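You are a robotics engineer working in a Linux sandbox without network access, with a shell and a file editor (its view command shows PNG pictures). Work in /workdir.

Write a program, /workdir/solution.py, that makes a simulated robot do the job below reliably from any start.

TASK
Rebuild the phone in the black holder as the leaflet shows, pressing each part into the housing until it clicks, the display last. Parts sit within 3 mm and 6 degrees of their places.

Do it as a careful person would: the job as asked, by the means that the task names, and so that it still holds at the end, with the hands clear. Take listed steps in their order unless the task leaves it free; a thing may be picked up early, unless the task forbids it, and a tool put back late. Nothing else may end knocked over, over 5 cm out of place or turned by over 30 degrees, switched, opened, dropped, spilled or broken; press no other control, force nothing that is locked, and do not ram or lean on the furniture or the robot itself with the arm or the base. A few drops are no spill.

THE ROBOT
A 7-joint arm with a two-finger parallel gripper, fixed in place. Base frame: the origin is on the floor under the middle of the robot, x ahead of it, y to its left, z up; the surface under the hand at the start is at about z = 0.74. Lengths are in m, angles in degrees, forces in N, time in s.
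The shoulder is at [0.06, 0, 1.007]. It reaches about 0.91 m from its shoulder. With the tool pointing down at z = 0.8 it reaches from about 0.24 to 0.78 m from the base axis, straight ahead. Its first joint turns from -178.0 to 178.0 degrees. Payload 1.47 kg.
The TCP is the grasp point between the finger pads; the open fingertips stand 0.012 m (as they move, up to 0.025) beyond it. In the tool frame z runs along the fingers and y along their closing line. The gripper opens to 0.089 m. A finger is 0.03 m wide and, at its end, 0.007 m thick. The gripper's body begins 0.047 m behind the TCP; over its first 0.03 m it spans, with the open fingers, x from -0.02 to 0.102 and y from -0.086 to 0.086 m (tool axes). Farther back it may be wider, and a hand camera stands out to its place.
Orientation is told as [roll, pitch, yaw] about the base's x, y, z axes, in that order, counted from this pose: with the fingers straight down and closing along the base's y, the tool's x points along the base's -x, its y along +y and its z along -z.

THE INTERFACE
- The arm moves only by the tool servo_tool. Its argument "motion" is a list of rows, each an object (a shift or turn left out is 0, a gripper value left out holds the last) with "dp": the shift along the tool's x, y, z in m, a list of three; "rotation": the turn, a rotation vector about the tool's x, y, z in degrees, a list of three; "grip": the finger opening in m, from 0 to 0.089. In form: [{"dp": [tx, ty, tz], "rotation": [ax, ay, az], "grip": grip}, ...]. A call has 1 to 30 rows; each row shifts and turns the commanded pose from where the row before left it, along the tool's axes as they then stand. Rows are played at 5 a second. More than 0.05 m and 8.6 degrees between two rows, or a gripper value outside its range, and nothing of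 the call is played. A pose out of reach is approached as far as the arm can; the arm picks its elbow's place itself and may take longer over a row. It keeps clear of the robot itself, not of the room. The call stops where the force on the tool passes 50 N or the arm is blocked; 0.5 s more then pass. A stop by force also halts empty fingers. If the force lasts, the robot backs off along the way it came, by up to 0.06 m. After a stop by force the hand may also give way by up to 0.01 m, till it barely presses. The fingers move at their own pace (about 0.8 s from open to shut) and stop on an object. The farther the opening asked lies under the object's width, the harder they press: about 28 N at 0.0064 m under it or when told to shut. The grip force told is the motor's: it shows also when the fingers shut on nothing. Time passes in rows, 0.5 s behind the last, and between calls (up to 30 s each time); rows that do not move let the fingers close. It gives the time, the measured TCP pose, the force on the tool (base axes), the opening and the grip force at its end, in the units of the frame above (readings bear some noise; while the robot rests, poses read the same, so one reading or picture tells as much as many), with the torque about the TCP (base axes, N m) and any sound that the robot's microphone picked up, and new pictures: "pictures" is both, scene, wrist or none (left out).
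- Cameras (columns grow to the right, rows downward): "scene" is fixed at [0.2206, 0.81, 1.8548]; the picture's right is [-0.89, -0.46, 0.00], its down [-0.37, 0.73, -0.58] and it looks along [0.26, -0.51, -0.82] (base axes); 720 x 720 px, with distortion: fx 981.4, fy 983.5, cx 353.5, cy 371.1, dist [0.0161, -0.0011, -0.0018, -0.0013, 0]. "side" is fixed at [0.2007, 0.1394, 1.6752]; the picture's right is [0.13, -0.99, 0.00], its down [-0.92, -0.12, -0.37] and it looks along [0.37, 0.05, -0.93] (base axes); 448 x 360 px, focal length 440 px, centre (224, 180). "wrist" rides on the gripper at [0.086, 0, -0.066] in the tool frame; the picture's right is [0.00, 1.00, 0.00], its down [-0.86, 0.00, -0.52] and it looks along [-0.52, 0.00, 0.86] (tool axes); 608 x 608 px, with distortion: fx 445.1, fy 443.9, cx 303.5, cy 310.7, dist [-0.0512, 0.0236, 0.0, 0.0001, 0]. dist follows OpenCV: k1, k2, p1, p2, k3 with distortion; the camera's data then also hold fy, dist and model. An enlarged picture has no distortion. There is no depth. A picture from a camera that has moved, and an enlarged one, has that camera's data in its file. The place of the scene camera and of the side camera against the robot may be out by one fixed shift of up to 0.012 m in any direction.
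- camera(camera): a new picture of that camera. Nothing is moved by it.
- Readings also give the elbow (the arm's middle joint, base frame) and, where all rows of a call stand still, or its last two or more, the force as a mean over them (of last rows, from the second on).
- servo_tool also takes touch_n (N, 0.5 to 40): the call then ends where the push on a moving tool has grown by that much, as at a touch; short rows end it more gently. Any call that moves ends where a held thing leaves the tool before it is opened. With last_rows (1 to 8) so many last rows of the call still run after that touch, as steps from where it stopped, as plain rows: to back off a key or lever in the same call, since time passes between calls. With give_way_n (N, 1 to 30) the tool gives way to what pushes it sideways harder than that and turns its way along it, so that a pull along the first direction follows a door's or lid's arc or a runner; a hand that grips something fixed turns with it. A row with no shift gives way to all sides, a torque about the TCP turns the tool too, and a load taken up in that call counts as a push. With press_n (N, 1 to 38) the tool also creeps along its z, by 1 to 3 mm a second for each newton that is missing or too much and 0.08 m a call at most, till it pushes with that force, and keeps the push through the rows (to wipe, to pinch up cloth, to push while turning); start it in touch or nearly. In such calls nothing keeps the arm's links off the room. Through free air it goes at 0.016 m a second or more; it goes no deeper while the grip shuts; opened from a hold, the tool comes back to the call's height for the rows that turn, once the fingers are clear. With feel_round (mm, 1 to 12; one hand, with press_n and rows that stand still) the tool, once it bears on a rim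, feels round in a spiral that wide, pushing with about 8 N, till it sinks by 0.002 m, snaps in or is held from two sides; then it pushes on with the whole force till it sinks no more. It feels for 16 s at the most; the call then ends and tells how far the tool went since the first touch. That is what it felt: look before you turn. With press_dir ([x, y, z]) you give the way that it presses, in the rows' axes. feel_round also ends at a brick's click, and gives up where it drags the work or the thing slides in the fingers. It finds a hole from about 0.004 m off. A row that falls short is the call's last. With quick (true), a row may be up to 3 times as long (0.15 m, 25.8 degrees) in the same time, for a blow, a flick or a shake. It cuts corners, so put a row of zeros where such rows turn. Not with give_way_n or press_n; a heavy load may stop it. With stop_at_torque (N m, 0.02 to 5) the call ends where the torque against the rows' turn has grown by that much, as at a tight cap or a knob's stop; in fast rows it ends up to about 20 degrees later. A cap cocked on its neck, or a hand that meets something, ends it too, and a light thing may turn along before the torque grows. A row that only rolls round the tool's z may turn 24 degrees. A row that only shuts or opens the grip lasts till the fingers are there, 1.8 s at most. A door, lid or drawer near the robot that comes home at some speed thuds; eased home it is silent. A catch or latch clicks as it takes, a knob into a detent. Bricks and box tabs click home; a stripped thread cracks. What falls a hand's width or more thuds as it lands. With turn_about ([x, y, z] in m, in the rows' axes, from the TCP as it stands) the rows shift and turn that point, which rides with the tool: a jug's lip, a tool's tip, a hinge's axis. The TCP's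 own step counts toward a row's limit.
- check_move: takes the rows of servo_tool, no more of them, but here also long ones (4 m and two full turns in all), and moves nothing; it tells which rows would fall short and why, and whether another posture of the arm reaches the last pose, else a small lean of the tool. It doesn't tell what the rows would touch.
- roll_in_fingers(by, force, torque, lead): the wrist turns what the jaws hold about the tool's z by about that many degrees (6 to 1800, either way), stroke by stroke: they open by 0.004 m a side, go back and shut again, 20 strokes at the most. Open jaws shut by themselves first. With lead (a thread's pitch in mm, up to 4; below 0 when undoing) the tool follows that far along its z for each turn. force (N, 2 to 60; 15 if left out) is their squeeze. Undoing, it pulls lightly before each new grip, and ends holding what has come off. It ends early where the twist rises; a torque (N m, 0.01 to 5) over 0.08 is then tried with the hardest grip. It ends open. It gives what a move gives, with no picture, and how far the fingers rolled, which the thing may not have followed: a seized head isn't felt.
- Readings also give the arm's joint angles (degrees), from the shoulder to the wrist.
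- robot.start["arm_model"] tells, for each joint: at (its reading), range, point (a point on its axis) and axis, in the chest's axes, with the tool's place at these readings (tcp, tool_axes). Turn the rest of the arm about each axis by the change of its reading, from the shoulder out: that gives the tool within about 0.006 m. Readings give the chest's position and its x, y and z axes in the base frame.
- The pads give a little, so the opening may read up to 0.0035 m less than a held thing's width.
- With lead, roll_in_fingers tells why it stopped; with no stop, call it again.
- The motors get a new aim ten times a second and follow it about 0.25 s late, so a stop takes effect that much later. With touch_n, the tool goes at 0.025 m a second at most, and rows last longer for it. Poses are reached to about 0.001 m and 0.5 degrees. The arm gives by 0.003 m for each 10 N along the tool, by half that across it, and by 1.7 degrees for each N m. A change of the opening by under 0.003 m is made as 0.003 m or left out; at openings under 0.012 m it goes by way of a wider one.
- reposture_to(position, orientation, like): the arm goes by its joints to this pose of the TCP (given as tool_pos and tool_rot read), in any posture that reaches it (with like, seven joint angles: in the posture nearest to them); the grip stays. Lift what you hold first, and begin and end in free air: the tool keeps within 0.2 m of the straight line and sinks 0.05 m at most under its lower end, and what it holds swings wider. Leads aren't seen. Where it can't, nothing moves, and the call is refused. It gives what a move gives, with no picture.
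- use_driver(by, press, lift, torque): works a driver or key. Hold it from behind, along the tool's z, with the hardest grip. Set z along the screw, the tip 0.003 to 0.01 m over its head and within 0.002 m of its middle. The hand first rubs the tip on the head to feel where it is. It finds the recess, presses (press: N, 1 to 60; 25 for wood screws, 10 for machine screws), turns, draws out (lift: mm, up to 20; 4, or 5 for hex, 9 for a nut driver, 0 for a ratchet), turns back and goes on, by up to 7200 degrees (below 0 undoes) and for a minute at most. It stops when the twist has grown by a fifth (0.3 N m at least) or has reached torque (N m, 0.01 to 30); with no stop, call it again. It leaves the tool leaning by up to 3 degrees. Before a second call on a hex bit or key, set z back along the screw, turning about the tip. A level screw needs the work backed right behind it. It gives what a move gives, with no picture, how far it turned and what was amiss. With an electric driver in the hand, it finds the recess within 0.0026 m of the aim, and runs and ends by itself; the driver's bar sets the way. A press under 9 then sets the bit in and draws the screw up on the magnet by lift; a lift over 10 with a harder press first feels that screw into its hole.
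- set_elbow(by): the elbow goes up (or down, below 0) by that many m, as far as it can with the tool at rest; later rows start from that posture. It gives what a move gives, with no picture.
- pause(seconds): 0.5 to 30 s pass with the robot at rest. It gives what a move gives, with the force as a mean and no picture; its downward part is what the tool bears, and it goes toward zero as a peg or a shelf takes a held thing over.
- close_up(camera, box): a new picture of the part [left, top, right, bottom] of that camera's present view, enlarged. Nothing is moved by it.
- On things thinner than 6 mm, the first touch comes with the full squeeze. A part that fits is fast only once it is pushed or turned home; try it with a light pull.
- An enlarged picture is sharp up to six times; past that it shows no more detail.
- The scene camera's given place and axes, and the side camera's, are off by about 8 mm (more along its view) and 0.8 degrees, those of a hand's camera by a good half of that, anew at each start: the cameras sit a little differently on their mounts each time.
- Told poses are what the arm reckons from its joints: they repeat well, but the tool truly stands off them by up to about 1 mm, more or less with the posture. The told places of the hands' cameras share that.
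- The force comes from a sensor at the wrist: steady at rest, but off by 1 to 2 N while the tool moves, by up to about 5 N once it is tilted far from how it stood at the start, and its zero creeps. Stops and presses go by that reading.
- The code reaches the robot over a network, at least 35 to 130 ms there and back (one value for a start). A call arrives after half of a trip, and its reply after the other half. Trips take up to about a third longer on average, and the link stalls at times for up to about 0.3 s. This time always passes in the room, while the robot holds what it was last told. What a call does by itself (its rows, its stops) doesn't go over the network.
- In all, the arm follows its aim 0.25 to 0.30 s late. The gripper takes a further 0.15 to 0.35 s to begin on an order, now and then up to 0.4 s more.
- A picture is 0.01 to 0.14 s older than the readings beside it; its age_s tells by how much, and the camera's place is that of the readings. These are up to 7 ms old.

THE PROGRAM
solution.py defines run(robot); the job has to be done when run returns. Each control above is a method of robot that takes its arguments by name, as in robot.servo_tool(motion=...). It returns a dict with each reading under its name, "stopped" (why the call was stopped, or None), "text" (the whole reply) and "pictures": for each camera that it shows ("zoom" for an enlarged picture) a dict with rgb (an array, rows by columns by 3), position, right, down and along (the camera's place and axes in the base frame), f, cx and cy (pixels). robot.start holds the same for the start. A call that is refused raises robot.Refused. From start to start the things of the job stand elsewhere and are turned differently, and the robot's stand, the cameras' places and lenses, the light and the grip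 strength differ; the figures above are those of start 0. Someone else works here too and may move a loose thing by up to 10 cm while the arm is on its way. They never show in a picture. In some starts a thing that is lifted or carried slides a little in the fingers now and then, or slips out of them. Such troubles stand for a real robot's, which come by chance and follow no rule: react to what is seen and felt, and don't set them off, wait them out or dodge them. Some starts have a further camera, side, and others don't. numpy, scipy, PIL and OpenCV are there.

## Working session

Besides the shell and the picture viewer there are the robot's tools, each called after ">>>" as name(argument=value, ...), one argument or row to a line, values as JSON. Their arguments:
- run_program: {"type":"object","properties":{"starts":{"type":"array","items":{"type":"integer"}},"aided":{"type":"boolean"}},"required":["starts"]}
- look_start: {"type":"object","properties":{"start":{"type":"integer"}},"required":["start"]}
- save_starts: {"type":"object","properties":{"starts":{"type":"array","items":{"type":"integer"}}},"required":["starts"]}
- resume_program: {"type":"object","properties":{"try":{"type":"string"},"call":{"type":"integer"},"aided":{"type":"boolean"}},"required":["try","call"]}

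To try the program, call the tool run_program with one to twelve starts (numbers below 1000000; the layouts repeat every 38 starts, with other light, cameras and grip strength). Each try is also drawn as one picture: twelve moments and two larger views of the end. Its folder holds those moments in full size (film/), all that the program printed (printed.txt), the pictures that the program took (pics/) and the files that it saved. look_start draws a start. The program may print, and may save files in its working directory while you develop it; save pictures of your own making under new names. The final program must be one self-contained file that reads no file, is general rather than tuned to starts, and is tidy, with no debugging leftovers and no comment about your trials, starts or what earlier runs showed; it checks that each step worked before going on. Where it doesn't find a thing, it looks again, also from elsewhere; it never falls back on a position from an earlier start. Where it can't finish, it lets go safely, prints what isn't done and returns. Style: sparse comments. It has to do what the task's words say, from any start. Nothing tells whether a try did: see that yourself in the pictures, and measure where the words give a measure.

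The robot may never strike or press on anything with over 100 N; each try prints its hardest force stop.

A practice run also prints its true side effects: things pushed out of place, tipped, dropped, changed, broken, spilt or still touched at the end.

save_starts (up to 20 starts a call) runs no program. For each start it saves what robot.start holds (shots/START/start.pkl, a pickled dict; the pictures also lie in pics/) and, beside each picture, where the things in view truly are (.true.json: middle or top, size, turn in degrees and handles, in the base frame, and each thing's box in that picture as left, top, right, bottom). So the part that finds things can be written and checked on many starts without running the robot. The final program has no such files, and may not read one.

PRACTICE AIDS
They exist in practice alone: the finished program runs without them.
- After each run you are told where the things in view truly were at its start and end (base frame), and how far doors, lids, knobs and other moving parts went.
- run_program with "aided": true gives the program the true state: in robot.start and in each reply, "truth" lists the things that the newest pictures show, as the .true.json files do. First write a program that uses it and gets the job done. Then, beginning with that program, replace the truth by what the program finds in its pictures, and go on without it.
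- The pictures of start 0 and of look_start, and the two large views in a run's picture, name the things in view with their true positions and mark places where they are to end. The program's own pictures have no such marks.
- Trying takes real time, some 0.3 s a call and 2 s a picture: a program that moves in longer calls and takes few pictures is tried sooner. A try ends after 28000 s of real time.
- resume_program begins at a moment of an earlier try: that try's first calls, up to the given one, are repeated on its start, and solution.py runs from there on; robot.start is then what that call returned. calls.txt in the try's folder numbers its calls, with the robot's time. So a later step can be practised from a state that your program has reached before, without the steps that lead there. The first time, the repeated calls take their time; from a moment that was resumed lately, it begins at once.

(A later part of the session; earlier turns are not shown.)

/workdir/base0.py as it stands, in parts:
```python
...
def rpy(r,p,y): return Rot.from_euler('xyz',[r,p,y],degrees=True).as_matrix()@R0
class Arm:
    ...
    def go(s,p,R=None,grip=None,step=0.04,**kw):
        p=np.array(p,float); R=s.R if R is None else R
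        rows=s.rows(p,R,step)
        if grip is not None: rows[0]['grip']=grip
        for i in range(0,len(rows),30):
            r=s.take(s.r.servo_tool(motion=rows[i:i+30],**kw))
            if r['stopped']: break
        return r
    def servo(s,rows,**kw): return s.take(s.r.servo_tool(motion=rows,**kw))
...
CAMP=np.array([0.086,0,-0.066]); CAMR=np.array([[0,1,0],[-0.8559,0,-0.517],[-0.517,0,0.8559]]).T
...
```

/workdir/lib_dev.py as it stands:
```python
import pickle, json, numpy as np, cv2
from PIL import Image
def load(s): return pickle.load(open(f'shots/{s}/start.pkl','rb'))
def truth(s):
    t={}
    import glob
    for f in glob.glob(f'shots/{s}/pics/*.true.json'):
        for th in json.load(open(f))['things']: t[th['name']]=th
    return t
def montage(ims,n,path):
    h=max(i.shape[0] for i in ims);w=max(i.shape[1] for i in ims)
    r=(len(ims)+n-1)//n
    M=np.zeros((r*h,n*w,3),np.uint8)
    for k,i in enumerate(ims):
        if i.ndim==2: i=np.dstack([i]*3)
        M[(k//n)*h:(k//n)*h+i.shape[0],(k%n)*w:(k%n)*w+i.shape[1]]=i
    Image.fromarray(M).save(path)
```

View /workdir/m.png

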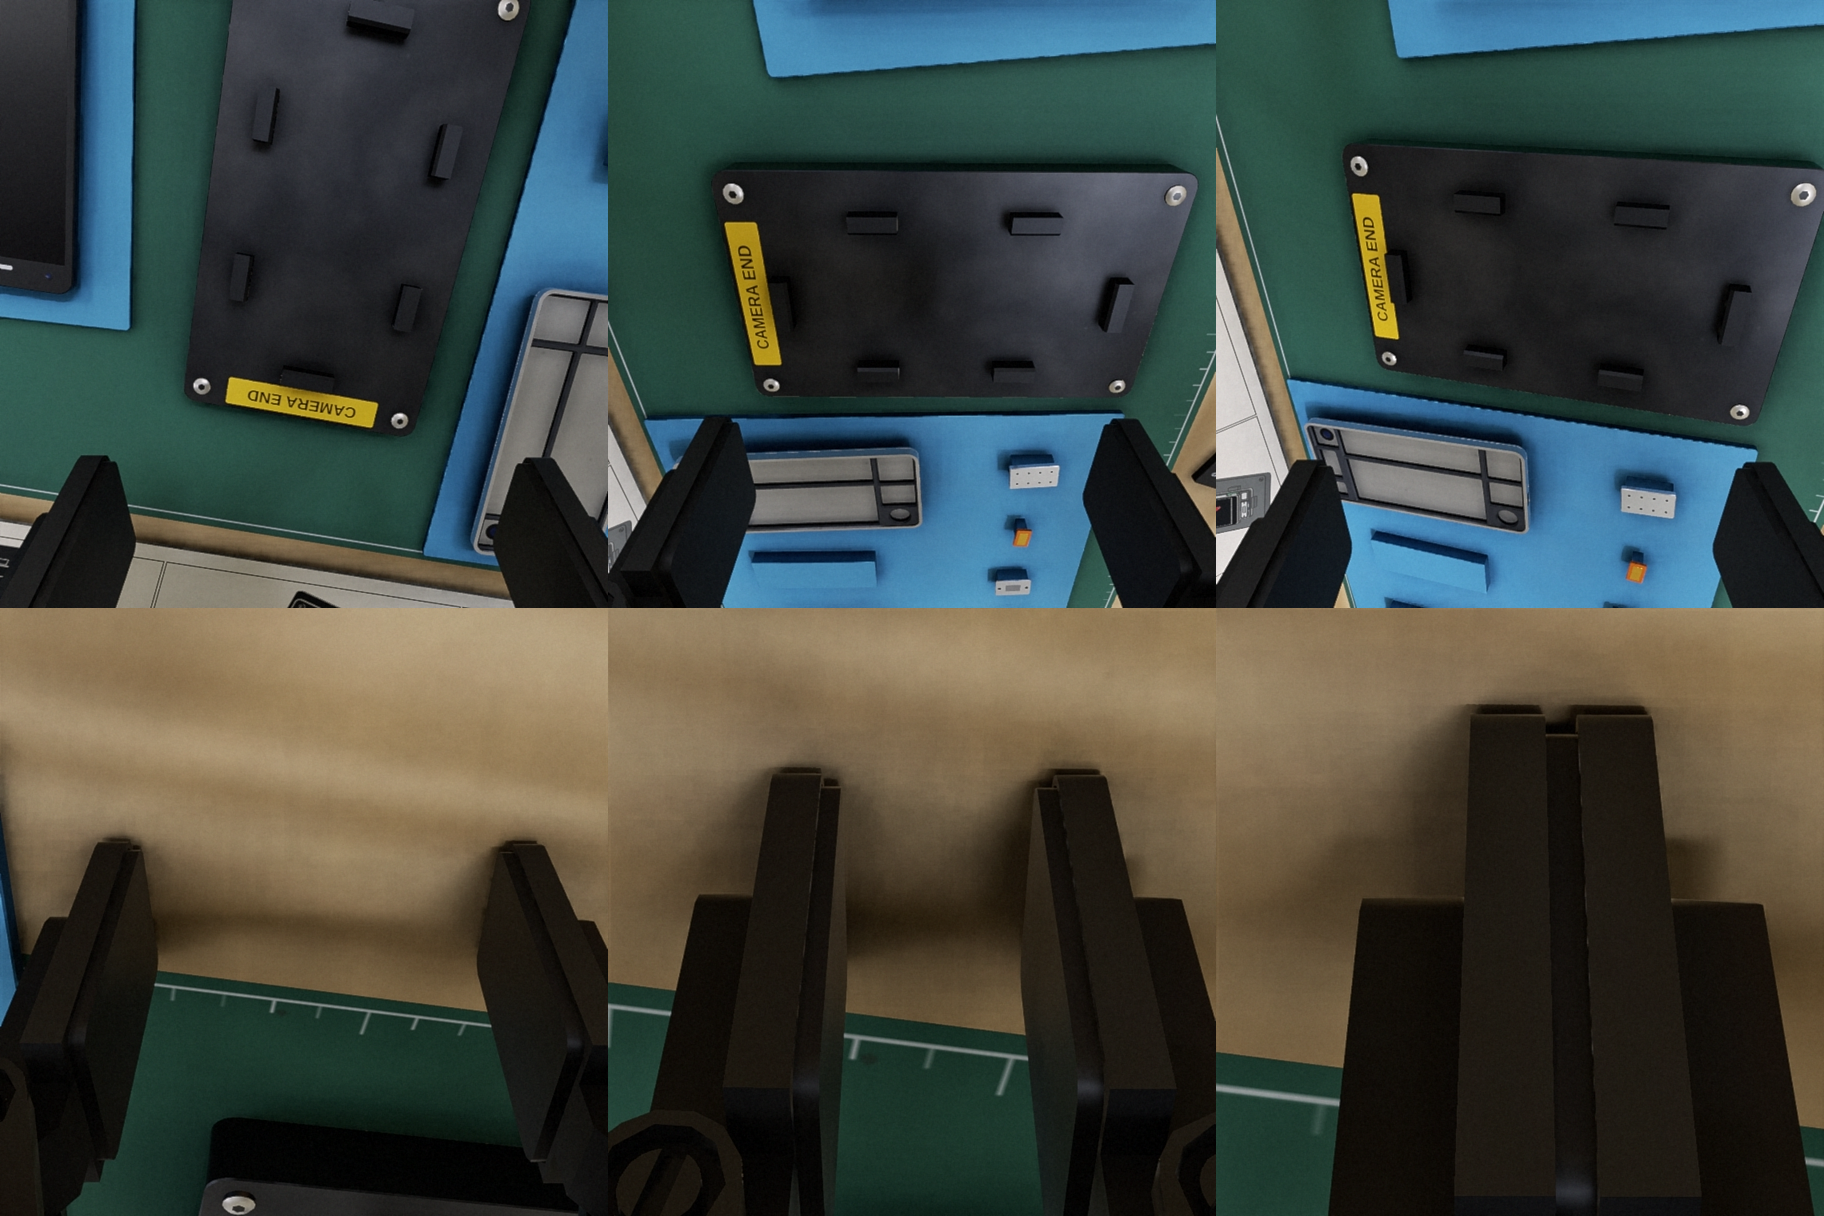

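```bash
cd /workdir; cat > cal0.py <<'E'
from lib_dev import *
from base0 import *
from scipy.optimize import least_squares
def proj(v,P,pos=None,Rc=None):
    pos=v['position'] if pos is None else pos
    Rc=np.array([v['right'],v['down'],v['along']]).T if Rc is None else Rc
    c=(np.atleast_2d(P)-pos)@Rc
    x,y=c[:,0]/c[:,2],c[:,1]/c[:,2]
    if 'dist' in v:
        k1,k2,p1,p2,k3=v['dist'];r2=x*x+y*y;g=1+k1*r2+k2*r2*r2+k3*r2**3
        x,y=x*g+2*p1*x*y+p2*(r2+2*x*x),y*g+p1*(r2+2*y*y)+2*p2*x*y
    return np.c_[v['f']*x+v['cx'],v.get('fy',v['f'])*y+v['cy']]
def screws(v):
    g=v['rgb'].min(2).astype(np.float32)
    m=(g>85).astype(np.uint8)
    cs,h=cv2.findContours(m,cv2.RETR_CCOMP,cv2.CHAIN_APPROX_NONE)
    out=[]
    for c,hh in zip(cs,h[0]):
        if hh[3]>=0 and 60<cv2.contourArea(cs[hh[3]])<900 and cv2.contourArea(c)>6:
            mk=np.zeros_like(m);cv2.drawContours(mk,[c],-1,1,-1)
            w=np.clip(120-g,0,80)*mk
            ys,xs=np.nonzero(w); out.append([np.average(xs,weights=w[ys,xs]),np.average(ys,weights=w[ys,xs])])
    return np.array(out)
def back(v,uv,z):
    Rc=np.array([v['right'],v['down'],v['along']]).T
    d=np.c_[(uv[:,0]-v['cx'])/v['f'],(uv[:,1]-v['cy'])/v['f'],np.ones(len(uv))]@Rc.T
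    return v['position']+d*((z-v['position'][2])/d[:,2])[:,None]
if __name__=='__main__':
  for kind in ('holder','full'):
    V=[pickle.load(open(f'runs/005_start19/{kind}{k}.pkl','rb')) for k in range(11)]
    for v in V:
        R=rpy(*v['tool_rot']);Rc=np.array([v['right'],v['down'],v['along']]).T
        if kind=='holder': print(np.round(R.T@(v['position']-v['tool_pos'])*1000,2),np.round(Rot.from_matrix(CAMR.T@R.T@Rc).as_rotvec(degrees=True),3),v['f'],v['cx'],v['cy'])
    S=[screws(v) for v in V]
    P0=back(V[4],S[4],0.754); P0=P0[(P0[:,1]<-0.05)]; print(P0)
    obs=[]
    for i,v in enumerate(V):
        for j,u in enumerate(proj(v,P0)):
            if len(S[i])==0: continue
            d=np.linalg.norm(S[i]-u,axis=1)
            if d.min()<25: obs.append((i,j,S[i][d.argmin()]))
    def res(x):
        P=x[6:].reshape(-1,3);o=[]
        for i,j,u in obs:
            v=V[i];Rc=np.array([v['right'],v['down'],v['along']]).T
            o.append((proj(v,P[j],v['position']+Rc@x[:3],Rc@Rot.from_rotvec(x[3:6]).as_matrix())[0]-0.5-u)*np.linalg.norm(P[j]-v['position'])/v['f']*1000)
        return np.concatenate(o)
    s=least_squares(res,np.r_[np.zeros(6),P0.ravel()],x_scale=0.001)
    print(s.x[:3]*1000,np.degrees(s.x[3:6]),s.x[6:].reshape(-1,3),np.std(s.fun))
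    print(np.sqrt(np.diag(np.linalg.inv(s.jac.T@s.jac)))[:9]*1000*np.std(s.fun))
    r=s.fun.reshape(-1,2)
    for i in range(11): print(i,[np.round(r[k],2).tolist() for k,o in enumerate(obs) if o[0]==i])
    P=s.x[6:].reshape(-1,3);print(np.linalg.norm(P[:,None]-P,axis=2)*1000)
E
python3 cal0.py
```

```text
[ 86.8   0.3 -67.1] [-0.022  0.006  0.091] 565.0 304.0 375.3
[ 87.48   0.39 -66.7 ] [-0.047  0.07   0.011] 501.1 305.2 360.4
[ 86.64   0.15 -67.48] [0.023 0.012 0.106] 513.3 302.8 324.5
[ 86.8    0.53 -67.05] [-0.066  0.006  0.088] 513.0 306.4 368.9
[ 86.5   0.5 -67.1] [-0.01   0.014 -0.009] 458.4 302.9 329.8
[ 86.5    0.22 -67.22] [-0.091  0.021  0.053] 506.0 306.9 363.8
[ 86.14   0.18 -66.95] [-0.096  0.019 -0.023] 633.0 304.0 442.6
[ 86.33   0.62 -67.4 ] [-0.068 -0.047  0.072] 792.9 305.8 557.0
[ 86.87  -0.2  -67.13] [-0.046  0.012  0.112] 563.8 302.0 377.3
[ 86.57   0.51 -67.19] [0.02  0.089 0.072] 563.8 303.3 378.5
[ 86.86   0.21 -67.3 ] [-0.037  0.038  0.011] 797.0 307.7 571.2
[[ 0.52994504 -0.06573516  0.754     ]
 [ 0.68483599 -0.06699346  0.754     ]
 [ 0.68455396 -0.15186964  0.754     ]]
[-3.92867428 -0.6838496  -8.29478314] [-0.71937104  0.57964247 -0.75843639] [[ 0.52795435 -0.06496529  0.75675991]
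 [ 0.68845007 -0.0636379   0.75632262]
 [ 0.68923942 -0.15191195  0.75625193]] 0.1648499923605681
[0.267885   0.16809597 0.37576469 0.63527687 1.36412165 1.74768531
 0.16962772 0.21811129 0.19429206]
0 [[-0.05, 0.04], [-0.02, 0.18], [-0.08, 0.21]]
1 [[-0.1, -0.07], [0.13, -0.35], [0.08, -0.22]]
2 [[-0.07, -0.05], [0.06, -0.02], [0.1, -0.16]]
3 [[-0.03, 0.14], [-0.07, 0.11], [-0.09, 0.15]]
4 [[-0.27, 0.21], [-0.02, 0.07], [0.02, 0.23]]
5 [[-0.17, 0.03], [0.02, -0.07], [0.13, 0.06]]
6 [[0.08, -0.13], [0.1, -0.15]]
7 [[0.25, -0.09], [0.05, -0.18], [0.06, -0.2]]
8 [[0.16, 0.07], [0.2, 0.46], [0.02, 0.34]]
9 [[0.1, -0.39], [-0.06, -0.32], [0.0, -0.3]]
10 [[-0.15, 0.1], [-0.15, 0.14], [-0.19, 0.17]]
[[  0.         160.50180377 183.22896322]
 [160.50180377   0.          88.27760641]
 [183.22896322  88.27760641   0.        ]]
[[ 0.53098727 -0.06611432  0.754     ]
 [ 0.68445861 -0.06724759  0.754     ]
 [ 0.68401266 -0.15122888  0.754     ]]
[ -3.61920246  -0.58428284 -10.21001471] [-0.73426841  0.43259978 -0.51773872] [[ 0.52744226 -0.06427888  0.75708833]
 [ 0.68949591 -0.06342671  0.75616241]
 [ 0.68977491 -0.1526526   0.7562276 ]] 0.15193037229594417
[0.30061662 0.18845085 0.59880846 0.68637387 1.52720804 2.00638278
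 0.2289698  0.26177977 0.21936836]
0 [[-0.02, 0.02], [0.13, 0.35], [-0.16, 0.22]]
1 [[-0.26, -0.03], [0.05, -0.17], [0.01, -0.16]]
2 [[-0.06, -0.02], [0.2, -0.2]]
3 [[0.02, 0.12], [-0.12, 0.12], [-0.11, 0.12]]
4 [[-0.18, 0.11], [-0.04, -0.06], [0.05, 0.17]]
5 [[-0.07, 0.13], [0.04, 0.04], [0.14, 0.13]]
6 [[0.07, -0.12], [0.22, -0.23]]
7 [[-0.06, -0.15]]
8 [[0.14, 0.01], [-0.01, 0.34]]
9 [[0.14, -0.37], [-0.01, -0.28], [0.02, -0.18]]
10 [[-0.12, 0.09]]
[[  0.         162.05854151 184.83112643]
 [162.05854151   0.          89.22634814]
 [184.83112643  89.22634814   0.        ]]
```

```bash
cd /workdir; cat > t3.py <<'E'
def run(robot):
    a=Arm(robot)
    P=np.array([0.528,-0.065,0.756])
    R=rpy(0,0,10); ray=R@np.array([-np.sin(np.radians(10)),0,np.cos(np.radians(10))])
    a.go(P-ray*0.14-R@CAMP,R); a.servo([{}]*5)
    def sh(tag):
        r=a.last
        z=robot.close_up(camera='wrist',box=[230,70,380,220])['pictures']['zoom']
        g=z['rgb'].min(2); n,l,st,c=cv2.connectedComponentsWithStats((g>85).astype(np.uint8))
        k=1+np.argmax(st[1:,4]); uv=c[k]/z['f']*130
        print(f'{tag:8s}',r['time_s'],r['tool_pos'],r['tool_rot'],np.round((z['position']-r['tool_pos'])*1000,1),z['along'],np.round(uv[::-1],2),r['joint angles'])
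    sh('0');sh('0');a.servo([{}]*3);sh('0')
    for ax in range(2):
        for d in (1,1,1,1,-1,-1,-1,-1):
            dp=[0,0,0];dp[ax]=d*0.0003
            a.servo([{'dp':dp}]); sh(f'{ax} {d}')
    for k in range(6):
        dp=np.zeros(3);dp[k%3]=-0.01
        a.servo([{'dp':list(dp)}]*2+[{'dp':list(-dp)}]*2); sh('ret')
        a.servo([{}]*3);sh('settle')
    for k in range(4):
        dp=np.zeros(3);dp[2]=-0.0016
        a.servo([{'dp':list(dp)},{},{'dp':list(-dp)},{}]); sh('jig')
    for k in range(6):
        a.servo([{'rotation':[0,0,0.2]}]); sh('rot')
E
cat base0.py t3.py > solution.py
```

```text
(no output)
```

>>> run_program(
  starts=[19],
)

```text
start 19: the program ran to its end; ended at 53 s after 82 calls; force stops 0; side effects: none; picture: runs/006_start19/film.png
truly, at the start (base frame, m): phone housing middle [0.684, 0.01, 0.755], turned -87.0 degrees; main board middle [0.686, 0.165, 0.754], turned -87.0 degrees; flat battery middle [0.433, -0.02, 0.742], turned -21.0 degrees; main camera middle [0.634, -0.323, 0.754], turned -80.0 degrees; earpiece middle [0.564, -0.328, 0.754], turned -90.0 degrees; selfie camera middle [0.638, -0.378, 0.754], turned -91.0 degrees; loudspeaker middle [0.474, -0.255, 0.754], turned -81.0 degrees; charging module middle [0.479, -0.324, 0.754], turned -92.0 degrees; vibration motor middle [0.568, -0.383, 0.754], turned -86.0 degrees; shield can middle [0.559, -0.003, 0.753], turned -85.0 degrees; display link middle [0.558, 0.052, 0.753], turned -94.0 degrees; link cover middle [0.557, 0.107, 0.752], turned -86.0 degrees; motor bracket middle [0.555, 0.167, 0.752], turned -93.0 degrees; display panel middle [0.598, -0.244, 0.752], turned -88.0 degrees; small parts board middle [0.558, -0.309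, 0.746], turned -86.0 degrees
truly, at the end (base frame, m): phone housing middle [0.684, 0.01, 0.755], turned -87.0 degrees; main board middle [0.686, 0.165, 0.754], turned -87.0 degrees; flat battery middle [0.433, -0.02, 0.742], turned -21.0 degrees; main camera middle [0.634, -0.323, 0.754], turned -80.0 degrees; earpiece middle [0.564, -0.328, 0.754], turned -90.0 degrees; selfie camera middle [0.638, -0.378, 0.754], turned -91.0 degrees; loudspeaker middle [0.474, -0.255, 0.754], turned -81.0 degrees; charging module middle [0.479, -0.324, 0.754], turned -92.0 degrees; vibration motor middle [0.568, -0.383, 0.754], turned -86.0 degrees; shield can middle [0.559, -0.003, 0.753], turned -85.0 degrees; display link middle [0.558, 0.052, 0.753], turned -94.0 degrees; link cover middle [0.557, 0.107, 0.752], turned -86.0 degrees; motor bracket middle [0.555, 0.167, 0.752], turned -93.0 degrees; display panel middle [0.598, -0.244, 0.752], turned -88.0 degrees; large parts board middle [0.637, 0.084, 0.746], turned -89.0 degrees; small parts board middle [0.558, -0.309, 0.746], turned -86.0 degrees
, -54.1, 104.8, 108.5, 58.0, 67.6, 128.0]
settle   34.1 [0.5888, -0.0547, 0.8277] [0.0, 0.1, 9.7] [-85.3 -14.4  67.5] [ 0.5083  0.0886 -0.8566] [24.15 24.22] [-125.2, -54.2, 104.8, 108.4, 58.0, 67.6, 128.0]
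ret      35.7 [0.5892, -0.0546, 0.8279] [0.0, 0.0, 9.6] [-85.3 -14.3  67.3] [ 0.5087  0.0883 -0.8565] [23.68 24.09] [-125.2, -54.3, 104.7, 108.4, 58.1, 67.7, 128.0]
settle   37.1 [0.5893, -0.0544, 0.8277] [0.0, 0.1, 9.7] [-85.4 -14.6  67.4] [ 0.5084  0.0886 -0.8566] [23.75 24.16] [-125.2, -54.3, 104.8, 108.3, 58.1, 67.7, 128.0]
ret      38.7 [0.5892, -0.0547, 0.8278] [0.0, 0.1, 9.7] [-85.4 -14.6  67.4] [ 0.5082  0.0885 -0.8567] [23.94 24.41] [-125.2, -54.4, 104.7, 108.3, 58.2, 67.8, 127.9]
settle   40.1 [0.5891, -0.0545, 0.8279] [0.0, 0.1, 9.7] [-85.4 -14.7  67.4] [ 0.5084  0.0886 -0.8566] [23.87 24.31] [-125.2, -54.4, 104.7, 108.3, 58.2, 67.8, 127.9]
jig      41.7 [0.5891, -0.0546, 0.8279] [0.0, 0.1, 9.7] [-85.4 -14.6  67.5] [ 0.5083  0.0885 -0.8567] [23.92 24.34] [-125.2, -54.4, 104.7, 108.3, 58.2, 67.8, 127.9]
jig      43.2 [0.5891, -0.0547, 0.8279] [0.0, 0.1, 9.7] [-85.4 -14.7  67.5] [ 0.5083  0.0885 -0.8567] [23.99 24.46] [-125.2, -54.4, 104.7, 108.4, 58.2, 67.8, 127.9]
jig      44.9 [0.5891, -0.0548, 0.828] [0.0, 0.1, 9.7] [-85.5 -14.6  67.4] [ 0.5083  0.0885 -0.8567] [24.02 24.49] [-125.2, -54.4, 104.6, 108.4, 58.2, 67.8, 127.9]
jig      46.4 [0.589, -0.0549, 0.828] [0.0, 0.1, 9.7] [-85.4 -14.6  67.4] [ 0.5083  0.0885 -0.8567] [24.1 24.6] [-125.2, -54.4, 104.6, 108.4, 58.2, 67.8, 127.9]
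rot      47.5 [0.589, -0.0549, 0.828] [0.0, 0.1, 9.7] [-85.4 -14.6  67.4] [ 0.5084  0.0885 -0.8566] [24.06 24.59] [-125.2, -54.4, 104.6, 108.4, 58.2, 67.8, 127.9]
rot      48.5 [0.589, -0.0549, 0.828] [0.0, 0.1, 9.7] [-85.4 -14.6  67.4] [ 0.5084  0.0886 -0.8566] [24.04 24.57] [-125.2, -54.4, 104.6, 108.4, 58.2, 67.8, 127.9]
rot      49.5 [0.589, -0.0549, 0.828] [0.0, 0.1, 9.2] [-85.5 -13.9  67.4] [ 0.509   0.0842 -0.8566] [24.02 24.09] [-125.2, -54.5, 104.6, 108.4, 58.3, 67.9, 128.4]
rot      50.5 [0.589, -0.0549, 0.828] [0.0, 0.1, 9.2] [-85.5 -13.9  67.3] [ 0.509   0.0843 -0.8566] [24.02 24.08] [-125.2, -54.5, 104.6, 108.4, 58.3, 67.9, 128.4]
rot      51.5 [0.589, -0.0549, 0.828] [0.0, 0.1, 9.2] [-85.5 -13.9  67.3] [ 0.5089  0.0843 -0.8566] [24.03 24.09] [-125.2, -54.5, 104.6, 108.4, 58.3, 67.9, 128.4]
rot      52.5 [0.589, -0.0549, 0.828] [0.0, 0.1, 8.7] [-86.  -13.1  67.3] [ 0.5098  0.0793 -0.8567] [24.01 23.62] [-125.1, -54.6, 104.5, 108.3, 58.3, 68.0, 128.8]
```

```bash
cd /workdir; cat runs/006_start19/printed.txt | cut -c1-220
```

```text
0        4.1 [0.589, -0.0543, 0.8277] [0.0, 0.1, 9.7] [-85.7 -14.7  67.2] [ 0.5081  0.0888 -0.8567] [24.1  23.99] [-125.3, -53.7, 105.3, 108.5, 57.5, 67.2, 128.3]
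0        4.1 [0.589, -0.0543, 0.8277] [0.0, 0.1, 9.7] [-85.7 -14.6  67.2] [ 0.5081  0.0889 -0.8567] [24.08 23.96] [-125.3, -53.7, 105.3, 108.5, 57.5, 67.2, 128.3]
0        5.7 [0.589, -0.0543, 0.8277] [0.0, 0.1, 9.7] [-85.7 -14.6  67.2] [ 0.5081  0.0889 -0.8567] [24.1  23.96] [-125.3, -53.7, 105.3, 108.5, 57.5, 67.2, 128.3]
0 1      6.7 [0.589, -0.0543, 0.8277] [0.0, 0.1, 9.7] [-85.7 -14.6  67.2] [ 0.5081  0.0889 -0.8568] [24.1  23.96] [-125.3, -53.7, 105.3, 108.5, 57.5, 67.2, 128.3]
0 1      7.7 [0.589, -0.0543, 0.8277] [0.0, 0.1, 9.7] [-85.7 -14.6  67.2] [ 0.5081  0.0889 -0.8568] [24.09 23.96] [-125.3, -53.7, 105.3, 108.5, 57.5, 67.2, 128.3]
0 1      8.7 [0.5883, -0.0552, 0.8275] [0.0, 0.1, 9.7] [-85.6 -14.3  67.5] [ 0.5085  0.0887 -0.8565] [24.88 24.52] [-125.3, -53.6, 105.2, 108.7, 57.5, 67.1, 128.1]
0 1      9.9 [0.5875, -0.0545, 0.8277] [0.0, 0.1, 9.7] [-85.9 -14.5  67.1] [ 0.5085  0.0881 -0.8565] [25.53 23.86] [-125.1, -53.6, 105.1, 108.8, 57.5, 67.1, 128.2]
0 -1     10.9 [0.5875, -0.0543, 0.8277] [0.0, 0.1, 9.7] [-85.8 -14.6  67.1] [ 0.5084  0.0884 -0.8565] [25.43 23.76] [-125.1, -53.6, 105.1, 108.8, 57.5, 67.1, 128.2]
0 -1     11.9 [0.5881, -0.0549, 0.8278] [0.0, 0.1, 9.7] [-85.4 -14.7  67. ] [ 0.5081  0.0891 -0.8567] [24.82 24.43] [-125.3, -53.6, 105.2, 108.6, 57.5, 67.2, 128.1]
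0 -1     12.9 [0.5889, -0.0543, 0.8276] [0.0, 0.1, 9.7] [-85.5 -14.5  67.2] [ 0.5082  0.0886 -0.8567] [24.04 23.88] [-125.3, -53.7, 105.3, 108.5, 57.5, 67.2, 128.3]
0 -1     13.9 [0.5888, -0.0544, 0.8275] [0.0, 0.1, 9.7] [-85.5 -14.5  67.3] [ 0.5083  0.0885 -0.8566] [24.09 23.97] [-125.3, -53.7, 105.3, 108.5, 57.5, 67.2, 128.3]
1 1      14.9 [0.5888, -0.0544, 0.8276] [0.0, 0.1, 9.7] [-85.5 -14.4  67.2] [ 0.5083  0.0885 -0.8566] [24.08 23.95] [-125.3, -53.7, 105.3, 108.5, 57.5, 67.2, 128.3]
1 1      15.9 [0.5888, -0.0544, 0.8276] [0.0, 0.1, 9.7] [-85.4 -14.4  67.2] [ 0.5083  0.0885 -0.8566] [24.08 23.96] [-125.3, -53.7, 105.3, 108.5, 57.5, 67.2, 128.3]
1 1      16.9 [0.5879, -0.0537, 0.8275] [0.0, 0.1, 9.7] [-85.6 -14.4  67.3] [ 0.5085  0.0885 -0.8565] [24.73 23.31] [-125.1, -53.6, 105.2, 108.7, 57.5, 67.1, 128.3]
1 1      17.9 [0.5888, -0.0528, 0.8277] [0.0, 0.1, 9.7] [-85.6 -14.6  67.3] [ 0.5081  0.0886 -0.8568] [23.84 22.59] [-125.1, -53.7, 105.2, 108.5, 57.5, 67.2, 128.4]
1 -1     18.9 [0.5887, -0.0529, 0.8277] [0.0, 0.1, 9.7] [-85.5 -14.6  67.3] [ 0.5081  0.0885 -0.8568] [23.93 22.67] [-125.1, -53.7, 105.2, 108.5, 57.5, 67.2, 128.4]
1 -1     19.9 [0.5881, -0.0537, 0.8275] [0.0, 0.1, 9.7] [-85.6 -14.5  67.5] [ 0.5082  0.0887 -0.8566] [24.74 23.27] [-125.1, -53.6, 105.2, 108.7, 57.5, 67.1, 128.3]
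1 -1     20.9 [0.5889, -0.0544, 0.8277] [0.0, 0.1, 9.7] [-85.5 -14.2  67.4] [ 0.5082  0.0886 -0.8567] [24.04 23.91] [-125.3, -53.7, 105.3, 108.5, 57.5, 67.2, 128.3]
1 -1     21.9 [0.5888, -0.0545, 0.8277] [0.0, 0.1, 9.7] [-85.5 -14.2  67.4] [ 0.5082  0.0885 -0.8567] [24.12 23.98] [-125.3, -53.7, 105.2, 108.5, 57.5, 67.2, 128.3]
ret      23.5 [0.5884, -0.0552, 0.8278] [0.0, 0.0, 9.7] [-85.8 -14.3  67.2] [ 0.5089  0.0885 -0.8563] [24.6  24.42] [-125.2, -53.8, 105.1, 108.6, 57.7, 67.2, 128.1]
settle   25.1 [0.5885, -0.0549, 0.8277] [0.0, 0.1, 9.7] [-85.7 -14.5  67.3] [ 0.5083  0.0885 -0.8567] [24.48 24.38] [-125.3, -53.8, 105.1, 108.5, 57.6, 67.3, 128.1]
ret      26.7 [0.5889, -0.0549, 0.8278] [0.0, 0.0, 9.7] [-85.8 -14.3  67.1] [ 0.5086  0.0879 -0.8565] [24.15 24.31] [-125.3, -54.0, 105.0, 108.5, 57.8, 67.4, 128.2]
settle   28.1 [0.5889, -0.0547, 0.8276] [0.0, 0.1, 9.7] [-85.3 -14.4  67.4] [ 0.5084  0.0885 -0.8566] [24.07 24.24] [-125.3, -54.0, 105.1, 108.4, 57.8, 67.4, 128.1]
ret      29.7 [0.5888, -0.0549, 0.8277] [0.0, 0.1, 9.7] [-85.2 -14.5  67.5] [ 0.5081  0.0885 -0.8568] [24.16 24.43] [-125.3, -54.1, 105.0, 108.4, 57.8, 67.6, 128.1]
settle   31.1 [0.5889, -0.0548, 0.8278] [0.0, 0.1, 9.7] [-85.3 -14.5  67.5] [ 0.5084  0.0886 -0.8566] [24.07 24.35] [-125.3, -54.1, 104.9, 108.4, 57.8, 67.5, 128.1]
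ret      32.7 [0.5886, -0.0548, 0.8279] [0.1, 0.0, 9.7] [-85.2 -14.4  67.4] [ 0.5091  0.0889 -0.8562] [24.14 24.15] [-125.2, -54.1, 104.8, 108.5, 58.0, 67.6, 128.0]
settle   34.1 [0.5888, -0.0547, 0.8277] [0.0, 0.1, 9.7] [-85.3 -14.4  67.5] [ 0.5083  0.0886 -0.8566] [24.15 24.22] [-125.2, -54.2, 104.8, 108.4, 58.0, 67.6, 128.0]
ret      35.7 [0.5892, -0.0546, 0.8279] [0.0, 0.0, 9.6] [-85.3 -14.3  67.3] [ 0.5087  0.0883 -0.8565] [23.68 24.09] [-125.2, -54.3, 104.7, 108.4, 58.1, 67.7, 128.0]
settle   37.1 [0.5893, -0.0544, 0.8277] [0.0, 0.1, 9.7] [-85.4 -14.6  67.4] [ 0.5084  0.0886 -0.8566] [23.75 24.16] [-125.2, -54.3, 104.8, 108.3, 58.1, 67.7, 128.0]
ret      38.7 [0.5892, -0.0547, 0.8278] [0.0, 0.1, 9.7] [-85.4 -14.6  67.4] [ 0.5082  0.0885 -0.8567] [23.94 24.41] [-125.2, -54.4, 104.7, 108.3, 58.2, 67.8, 127.9]
settle   40.1 [0.5891, -0.0545, 0.8279] [0.0, 0.1, 9.7] [-85.4 -14.7  67.4] [ 0.5084  0.0886 -0.8566] [23.87 24.31] [-125.2, -54.4, 104.7, 108.3, 58.2, 67.8, 127.9]
jig      41.7 [0.5891, -0.0546, 0.8279] [0.0, 0.1, 9.7] [-85.4 -14.6  67.5] [ 0.5083  0.0885 -0.8567] [23.92 24.34] [-125.2, -54.4, 104.7, 108.3, 58.2, 67.8, 127.9]
jig      43.2 [0.5891, -0.0547, 0.8279] [0.0, 0.1, 9.7] [-85.4 -14.7  67.5] [ 0.5083  0.0885 -0.8567] [23.99 24.46] [-125.2, -54.4, 104.7, 108.4, 58.2, 67.8, 127.9]
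jig      44.9 [0.5891, -0.0548, 0.828] [0.0, 0.1, 9.7] [-85.5 -14.6  67.4] [ 0.5083  0.0885 -0.8567] [24.02 24.49] [-125.2, -54.4, 104.6, 108.4, 58.2, 67.8, 127.9]
jig      46.4 [0.589, -0.0549, 0.828] [0.0, 0.1, 9.7] [-85.4 -14.6  67.4] [ 0.5083  0.0885 -0.8567] [24.1 24.6] [-125.2, -54.4, 104.6, 108.4, 58.2, 67.8, 127.9]
rot      47.5 [0.589, -0.0549, 0.828] [0.0, 0.1, 9.7] [-85.4 -14.6  67.4] [ 0.5084  0.0885 -0.8566] [24.06 24.59] [-125.2, -54.4, 104.6, 108.4, 58.2, 67.8, 127.9]
rot      48.5 [0.589, -0.0549, 0.828] [0.0, 0.1, 9.7] [-85.4 -14.6  67.4] [ 0.5084  0.0886 -0.8566] [24.04 24.57] [-125.2, -54.4, 104.6, 108.4, 58.2, 67.8, 127.9]
rot      49.5 [0.589, -0.0549, 0.828] [0.0, 0.1, 9.2] [-85.5 -13.9  67.4] [ 0.509   0.0842 -0.8566] [24.02 24.09] [-125.2, -54.5, 104.6, 108.4, 58.3, 67.9, 128.4]
rot      50.5 [0.589, -0.0549, 0.828] [0.0, 0.1, 9.2] [-85.5 -13.9  67.3] [ 0.509   0.0843 -0.8566] [24.02 24.08] [-125.2, -54.5, 104.6, 108.4, 58.3, 67.9, 128.4]
rot      51.5 [0.589, -0.0549, 0.828] [0.0, 0.1, 9.2] [-85.5 -13.9  67.3] [ 0.5089  0.0843 -0.8566] [24.03 24.09] [-125.2, -54.5, 104.6, 108.4, 58.3, 67.9, 128.4]
rot      52.5 [0.589, -0.0549, 0.828] [0.0, 0.1, 8.7] [-86.  -13.1  67.3] [ 0.5098  0.0793 -0.8567] [24.01 23.62] [-125.1, -54.6, 104.5, 108.3, 58.3, 68.0, 128.8]
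```

```bash
cd /workdir; cat > cal1.py <<'E'
from cal0 import *
import glob,itertools
from scipy.sparse import lil_matrix
fs=sorted(glob.glob('runs/005_start19/holder*.pkl'))+sorted(glob.glob('runs/005_start19/full*.pkl'))
V=[pickle.load(open(f,'rb')) for f in fs]
# compare zoom vs full: same pose, should agree exactly
sift=cv2.SIFT_create(contrastThreshold=0.02)
K=[sift.detectAndCompute(cv2.cvtColor(v['rgb'],cv2.COLOR_RGB2GRAY),None) for v in V]
for i in range(11):
    a,b=V[i],V[i+11]
    m=[x for x,y in cv2.BFMatcher().knnMatch(K[i][1],K[i+11][1],k=2) if x.distance<0.6*y.distance]
    ua=np.array([K[i][0][x.queryIdx].pt for x in m])-0.25;ub=np.array([K[i+11][0][x.trainIdx].pt for x in m])-0.25
    e=proj(b,back(a,ua+0.5,0.74))-0.5-ub
    ok=np.linalg.norm(e,axis=1)<3
    A=np.c_[np.ones(ok.sum()),(ub[ok]-304)/300]
    c=np.linalg.lstsq(A,e[ok],rcond=None)[0]
    print(fs[i],ok.sum(),np.round(c.T,2).tolist(),np.std(e[ok]-A@c))
E
python3 cal1.py
```

```text
runs/005_start19/holder0.pkl 79 [[0.04, -0.18, 0.13], [0.02, 0.2, -0.12]] 0.4946197025232391
runs/005_start19/holder1.pkl 118 [[0.03, -0.1, 0.03], [-0.2, 0.12, 0.04]] 0.4971389606764009
runs/005_start19/holder10.pkl 40 [[0.2, -0.42, -0.08], [0.0, 0.27, 0.3]] 0.45916979951565706
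runs/005_start19/holder2.pkl 116 [[-0.1, 0.03, 0.19], [0.04, 0.16, 0.14]] 0.4585068477613869
runs/005_start19/holder3.pkl 105 [[0.03, -0.04, -0.34], [0.03, 0.03, -0.29]] 0.540212954013939
runs/005_start19/holder4.pkl 167 [[-0.07, -0.07, 0.26], [0.14, 0.17, -0.2]] 0.5581571817931898
runs/005_start19/holder5.pkl 125 [[0.11, 0.12, -0.34], [0.04, -0.18, -0.06]] 0.456764374185773
runs/005_start19/holder6.pkl 70 [[0.01, 0.34, -0.4], [-0.11, -0.09, -0.09]] 0.5689816253107592
runs/005_start19/holder7.pkl 51 [[-0.05, -0.38, 0.02], [-0.04, -0.07, -0.45]] 0.42692035263651196
runs/005_start19/holder8.pkl 64 [[-0.05, -0.2, -0.22], [-0.08, 0.34, 0.4]] 0.5650124977216945
runs/005_start19/holder9.pkl 88 [[0.14, -0.12, 0.03], [0.08, -0.13, -0.44]] 0.45677907301952114
```

```bash
cd /workdir; cat > rect0.py <<'E'
from cal0 import *
from PIL import ImageDraw
CAL=np.r_[np.array([-3.93,-0.68,-7.9])/1000,np.radians([-0.72,0.58,-0.76])]
def fix(v):
    v=dict(v);Rc=np.array([v['right'],v['down'],v['along']]).T
    v['position']=v['position']+Rc@CAL[:3]; Rc=Rc@Rot.from_rotvec(CAL[3:]).as_matrix()
    v['right'],v['down'],v['along']=Rc.T; return v
def rect(v,c,yaw,w,h,s,grid=None):
    xs=(np.arange(int(w*s))+.5)/s-w/2; ys=h/2-(np.arange(int(h*s))+.5)/s
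    X,Y=np.meshgrid(xs,ys);R=Rot.from_euler('z',yaw,degrees=True).as_matrix()
    P=np.c_[X.ravel(),Y.ravel(),0*X.ravel()]/1000@R.T+c
    uv=(proj(v,P)-.5).reshape(*X.shape,2).astype(np.float32)
    im=cv2.remap(v['rgb'],uv[...,0],uv[...,1],cv2.INTER_CUBIC)
    im=(255*(im/255.)**0.7).astype(np.uint8)
    if grid:
        I=Image.fromarray(im);d=ImageDraw.Draw(I)
        for x in range(-200,200,grid):
            u=(x+w/2)*s; d.line([u,0,u,8],fill='red');d.text((u+2,8),str(x),fill='yellow')
            t=(h/2-x)*s; d.line([0,t,8,t],fill='red');d.text((10,t-5),str(x),fill='yellow')
        im=np.array(I)
    return im
if __name__=='__main__':
    T=truth(19)
    L=lambda n:fix(pickle.load(open(f'runs/004_start19/{n}.pkl','rb')))
    ims=[]
    for n in ['phone housing','main board','flat battery','display panel']:
        t=T[n];z=t['foot_top_z'][1] if n not in('phone housing','main board') else 0.7535
        ims.append(rect(L(n.replace(' ','_')+'0'),np.r_[t['centre'][:2],z],t['yaw'],70,140,8,10))
    montage(ims,4,'m.png')
    ims=[]
    for n in ['main camera','earpiece','selfie camera','loudspeaker','charging module','vibration motor','shield can','display link','link cover','motor bracket']:
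        t=T[n];z=t['foot_top_z'][1]
        ims.append(rect(L(n.replace(' ','_')+'0'),np.r_[t['centre'][:2],z],t['yaw'],36,30,15,5))
    montage(ims,4,'m2.png')
E
python3 rect0.py
```

```text
(no output)
```

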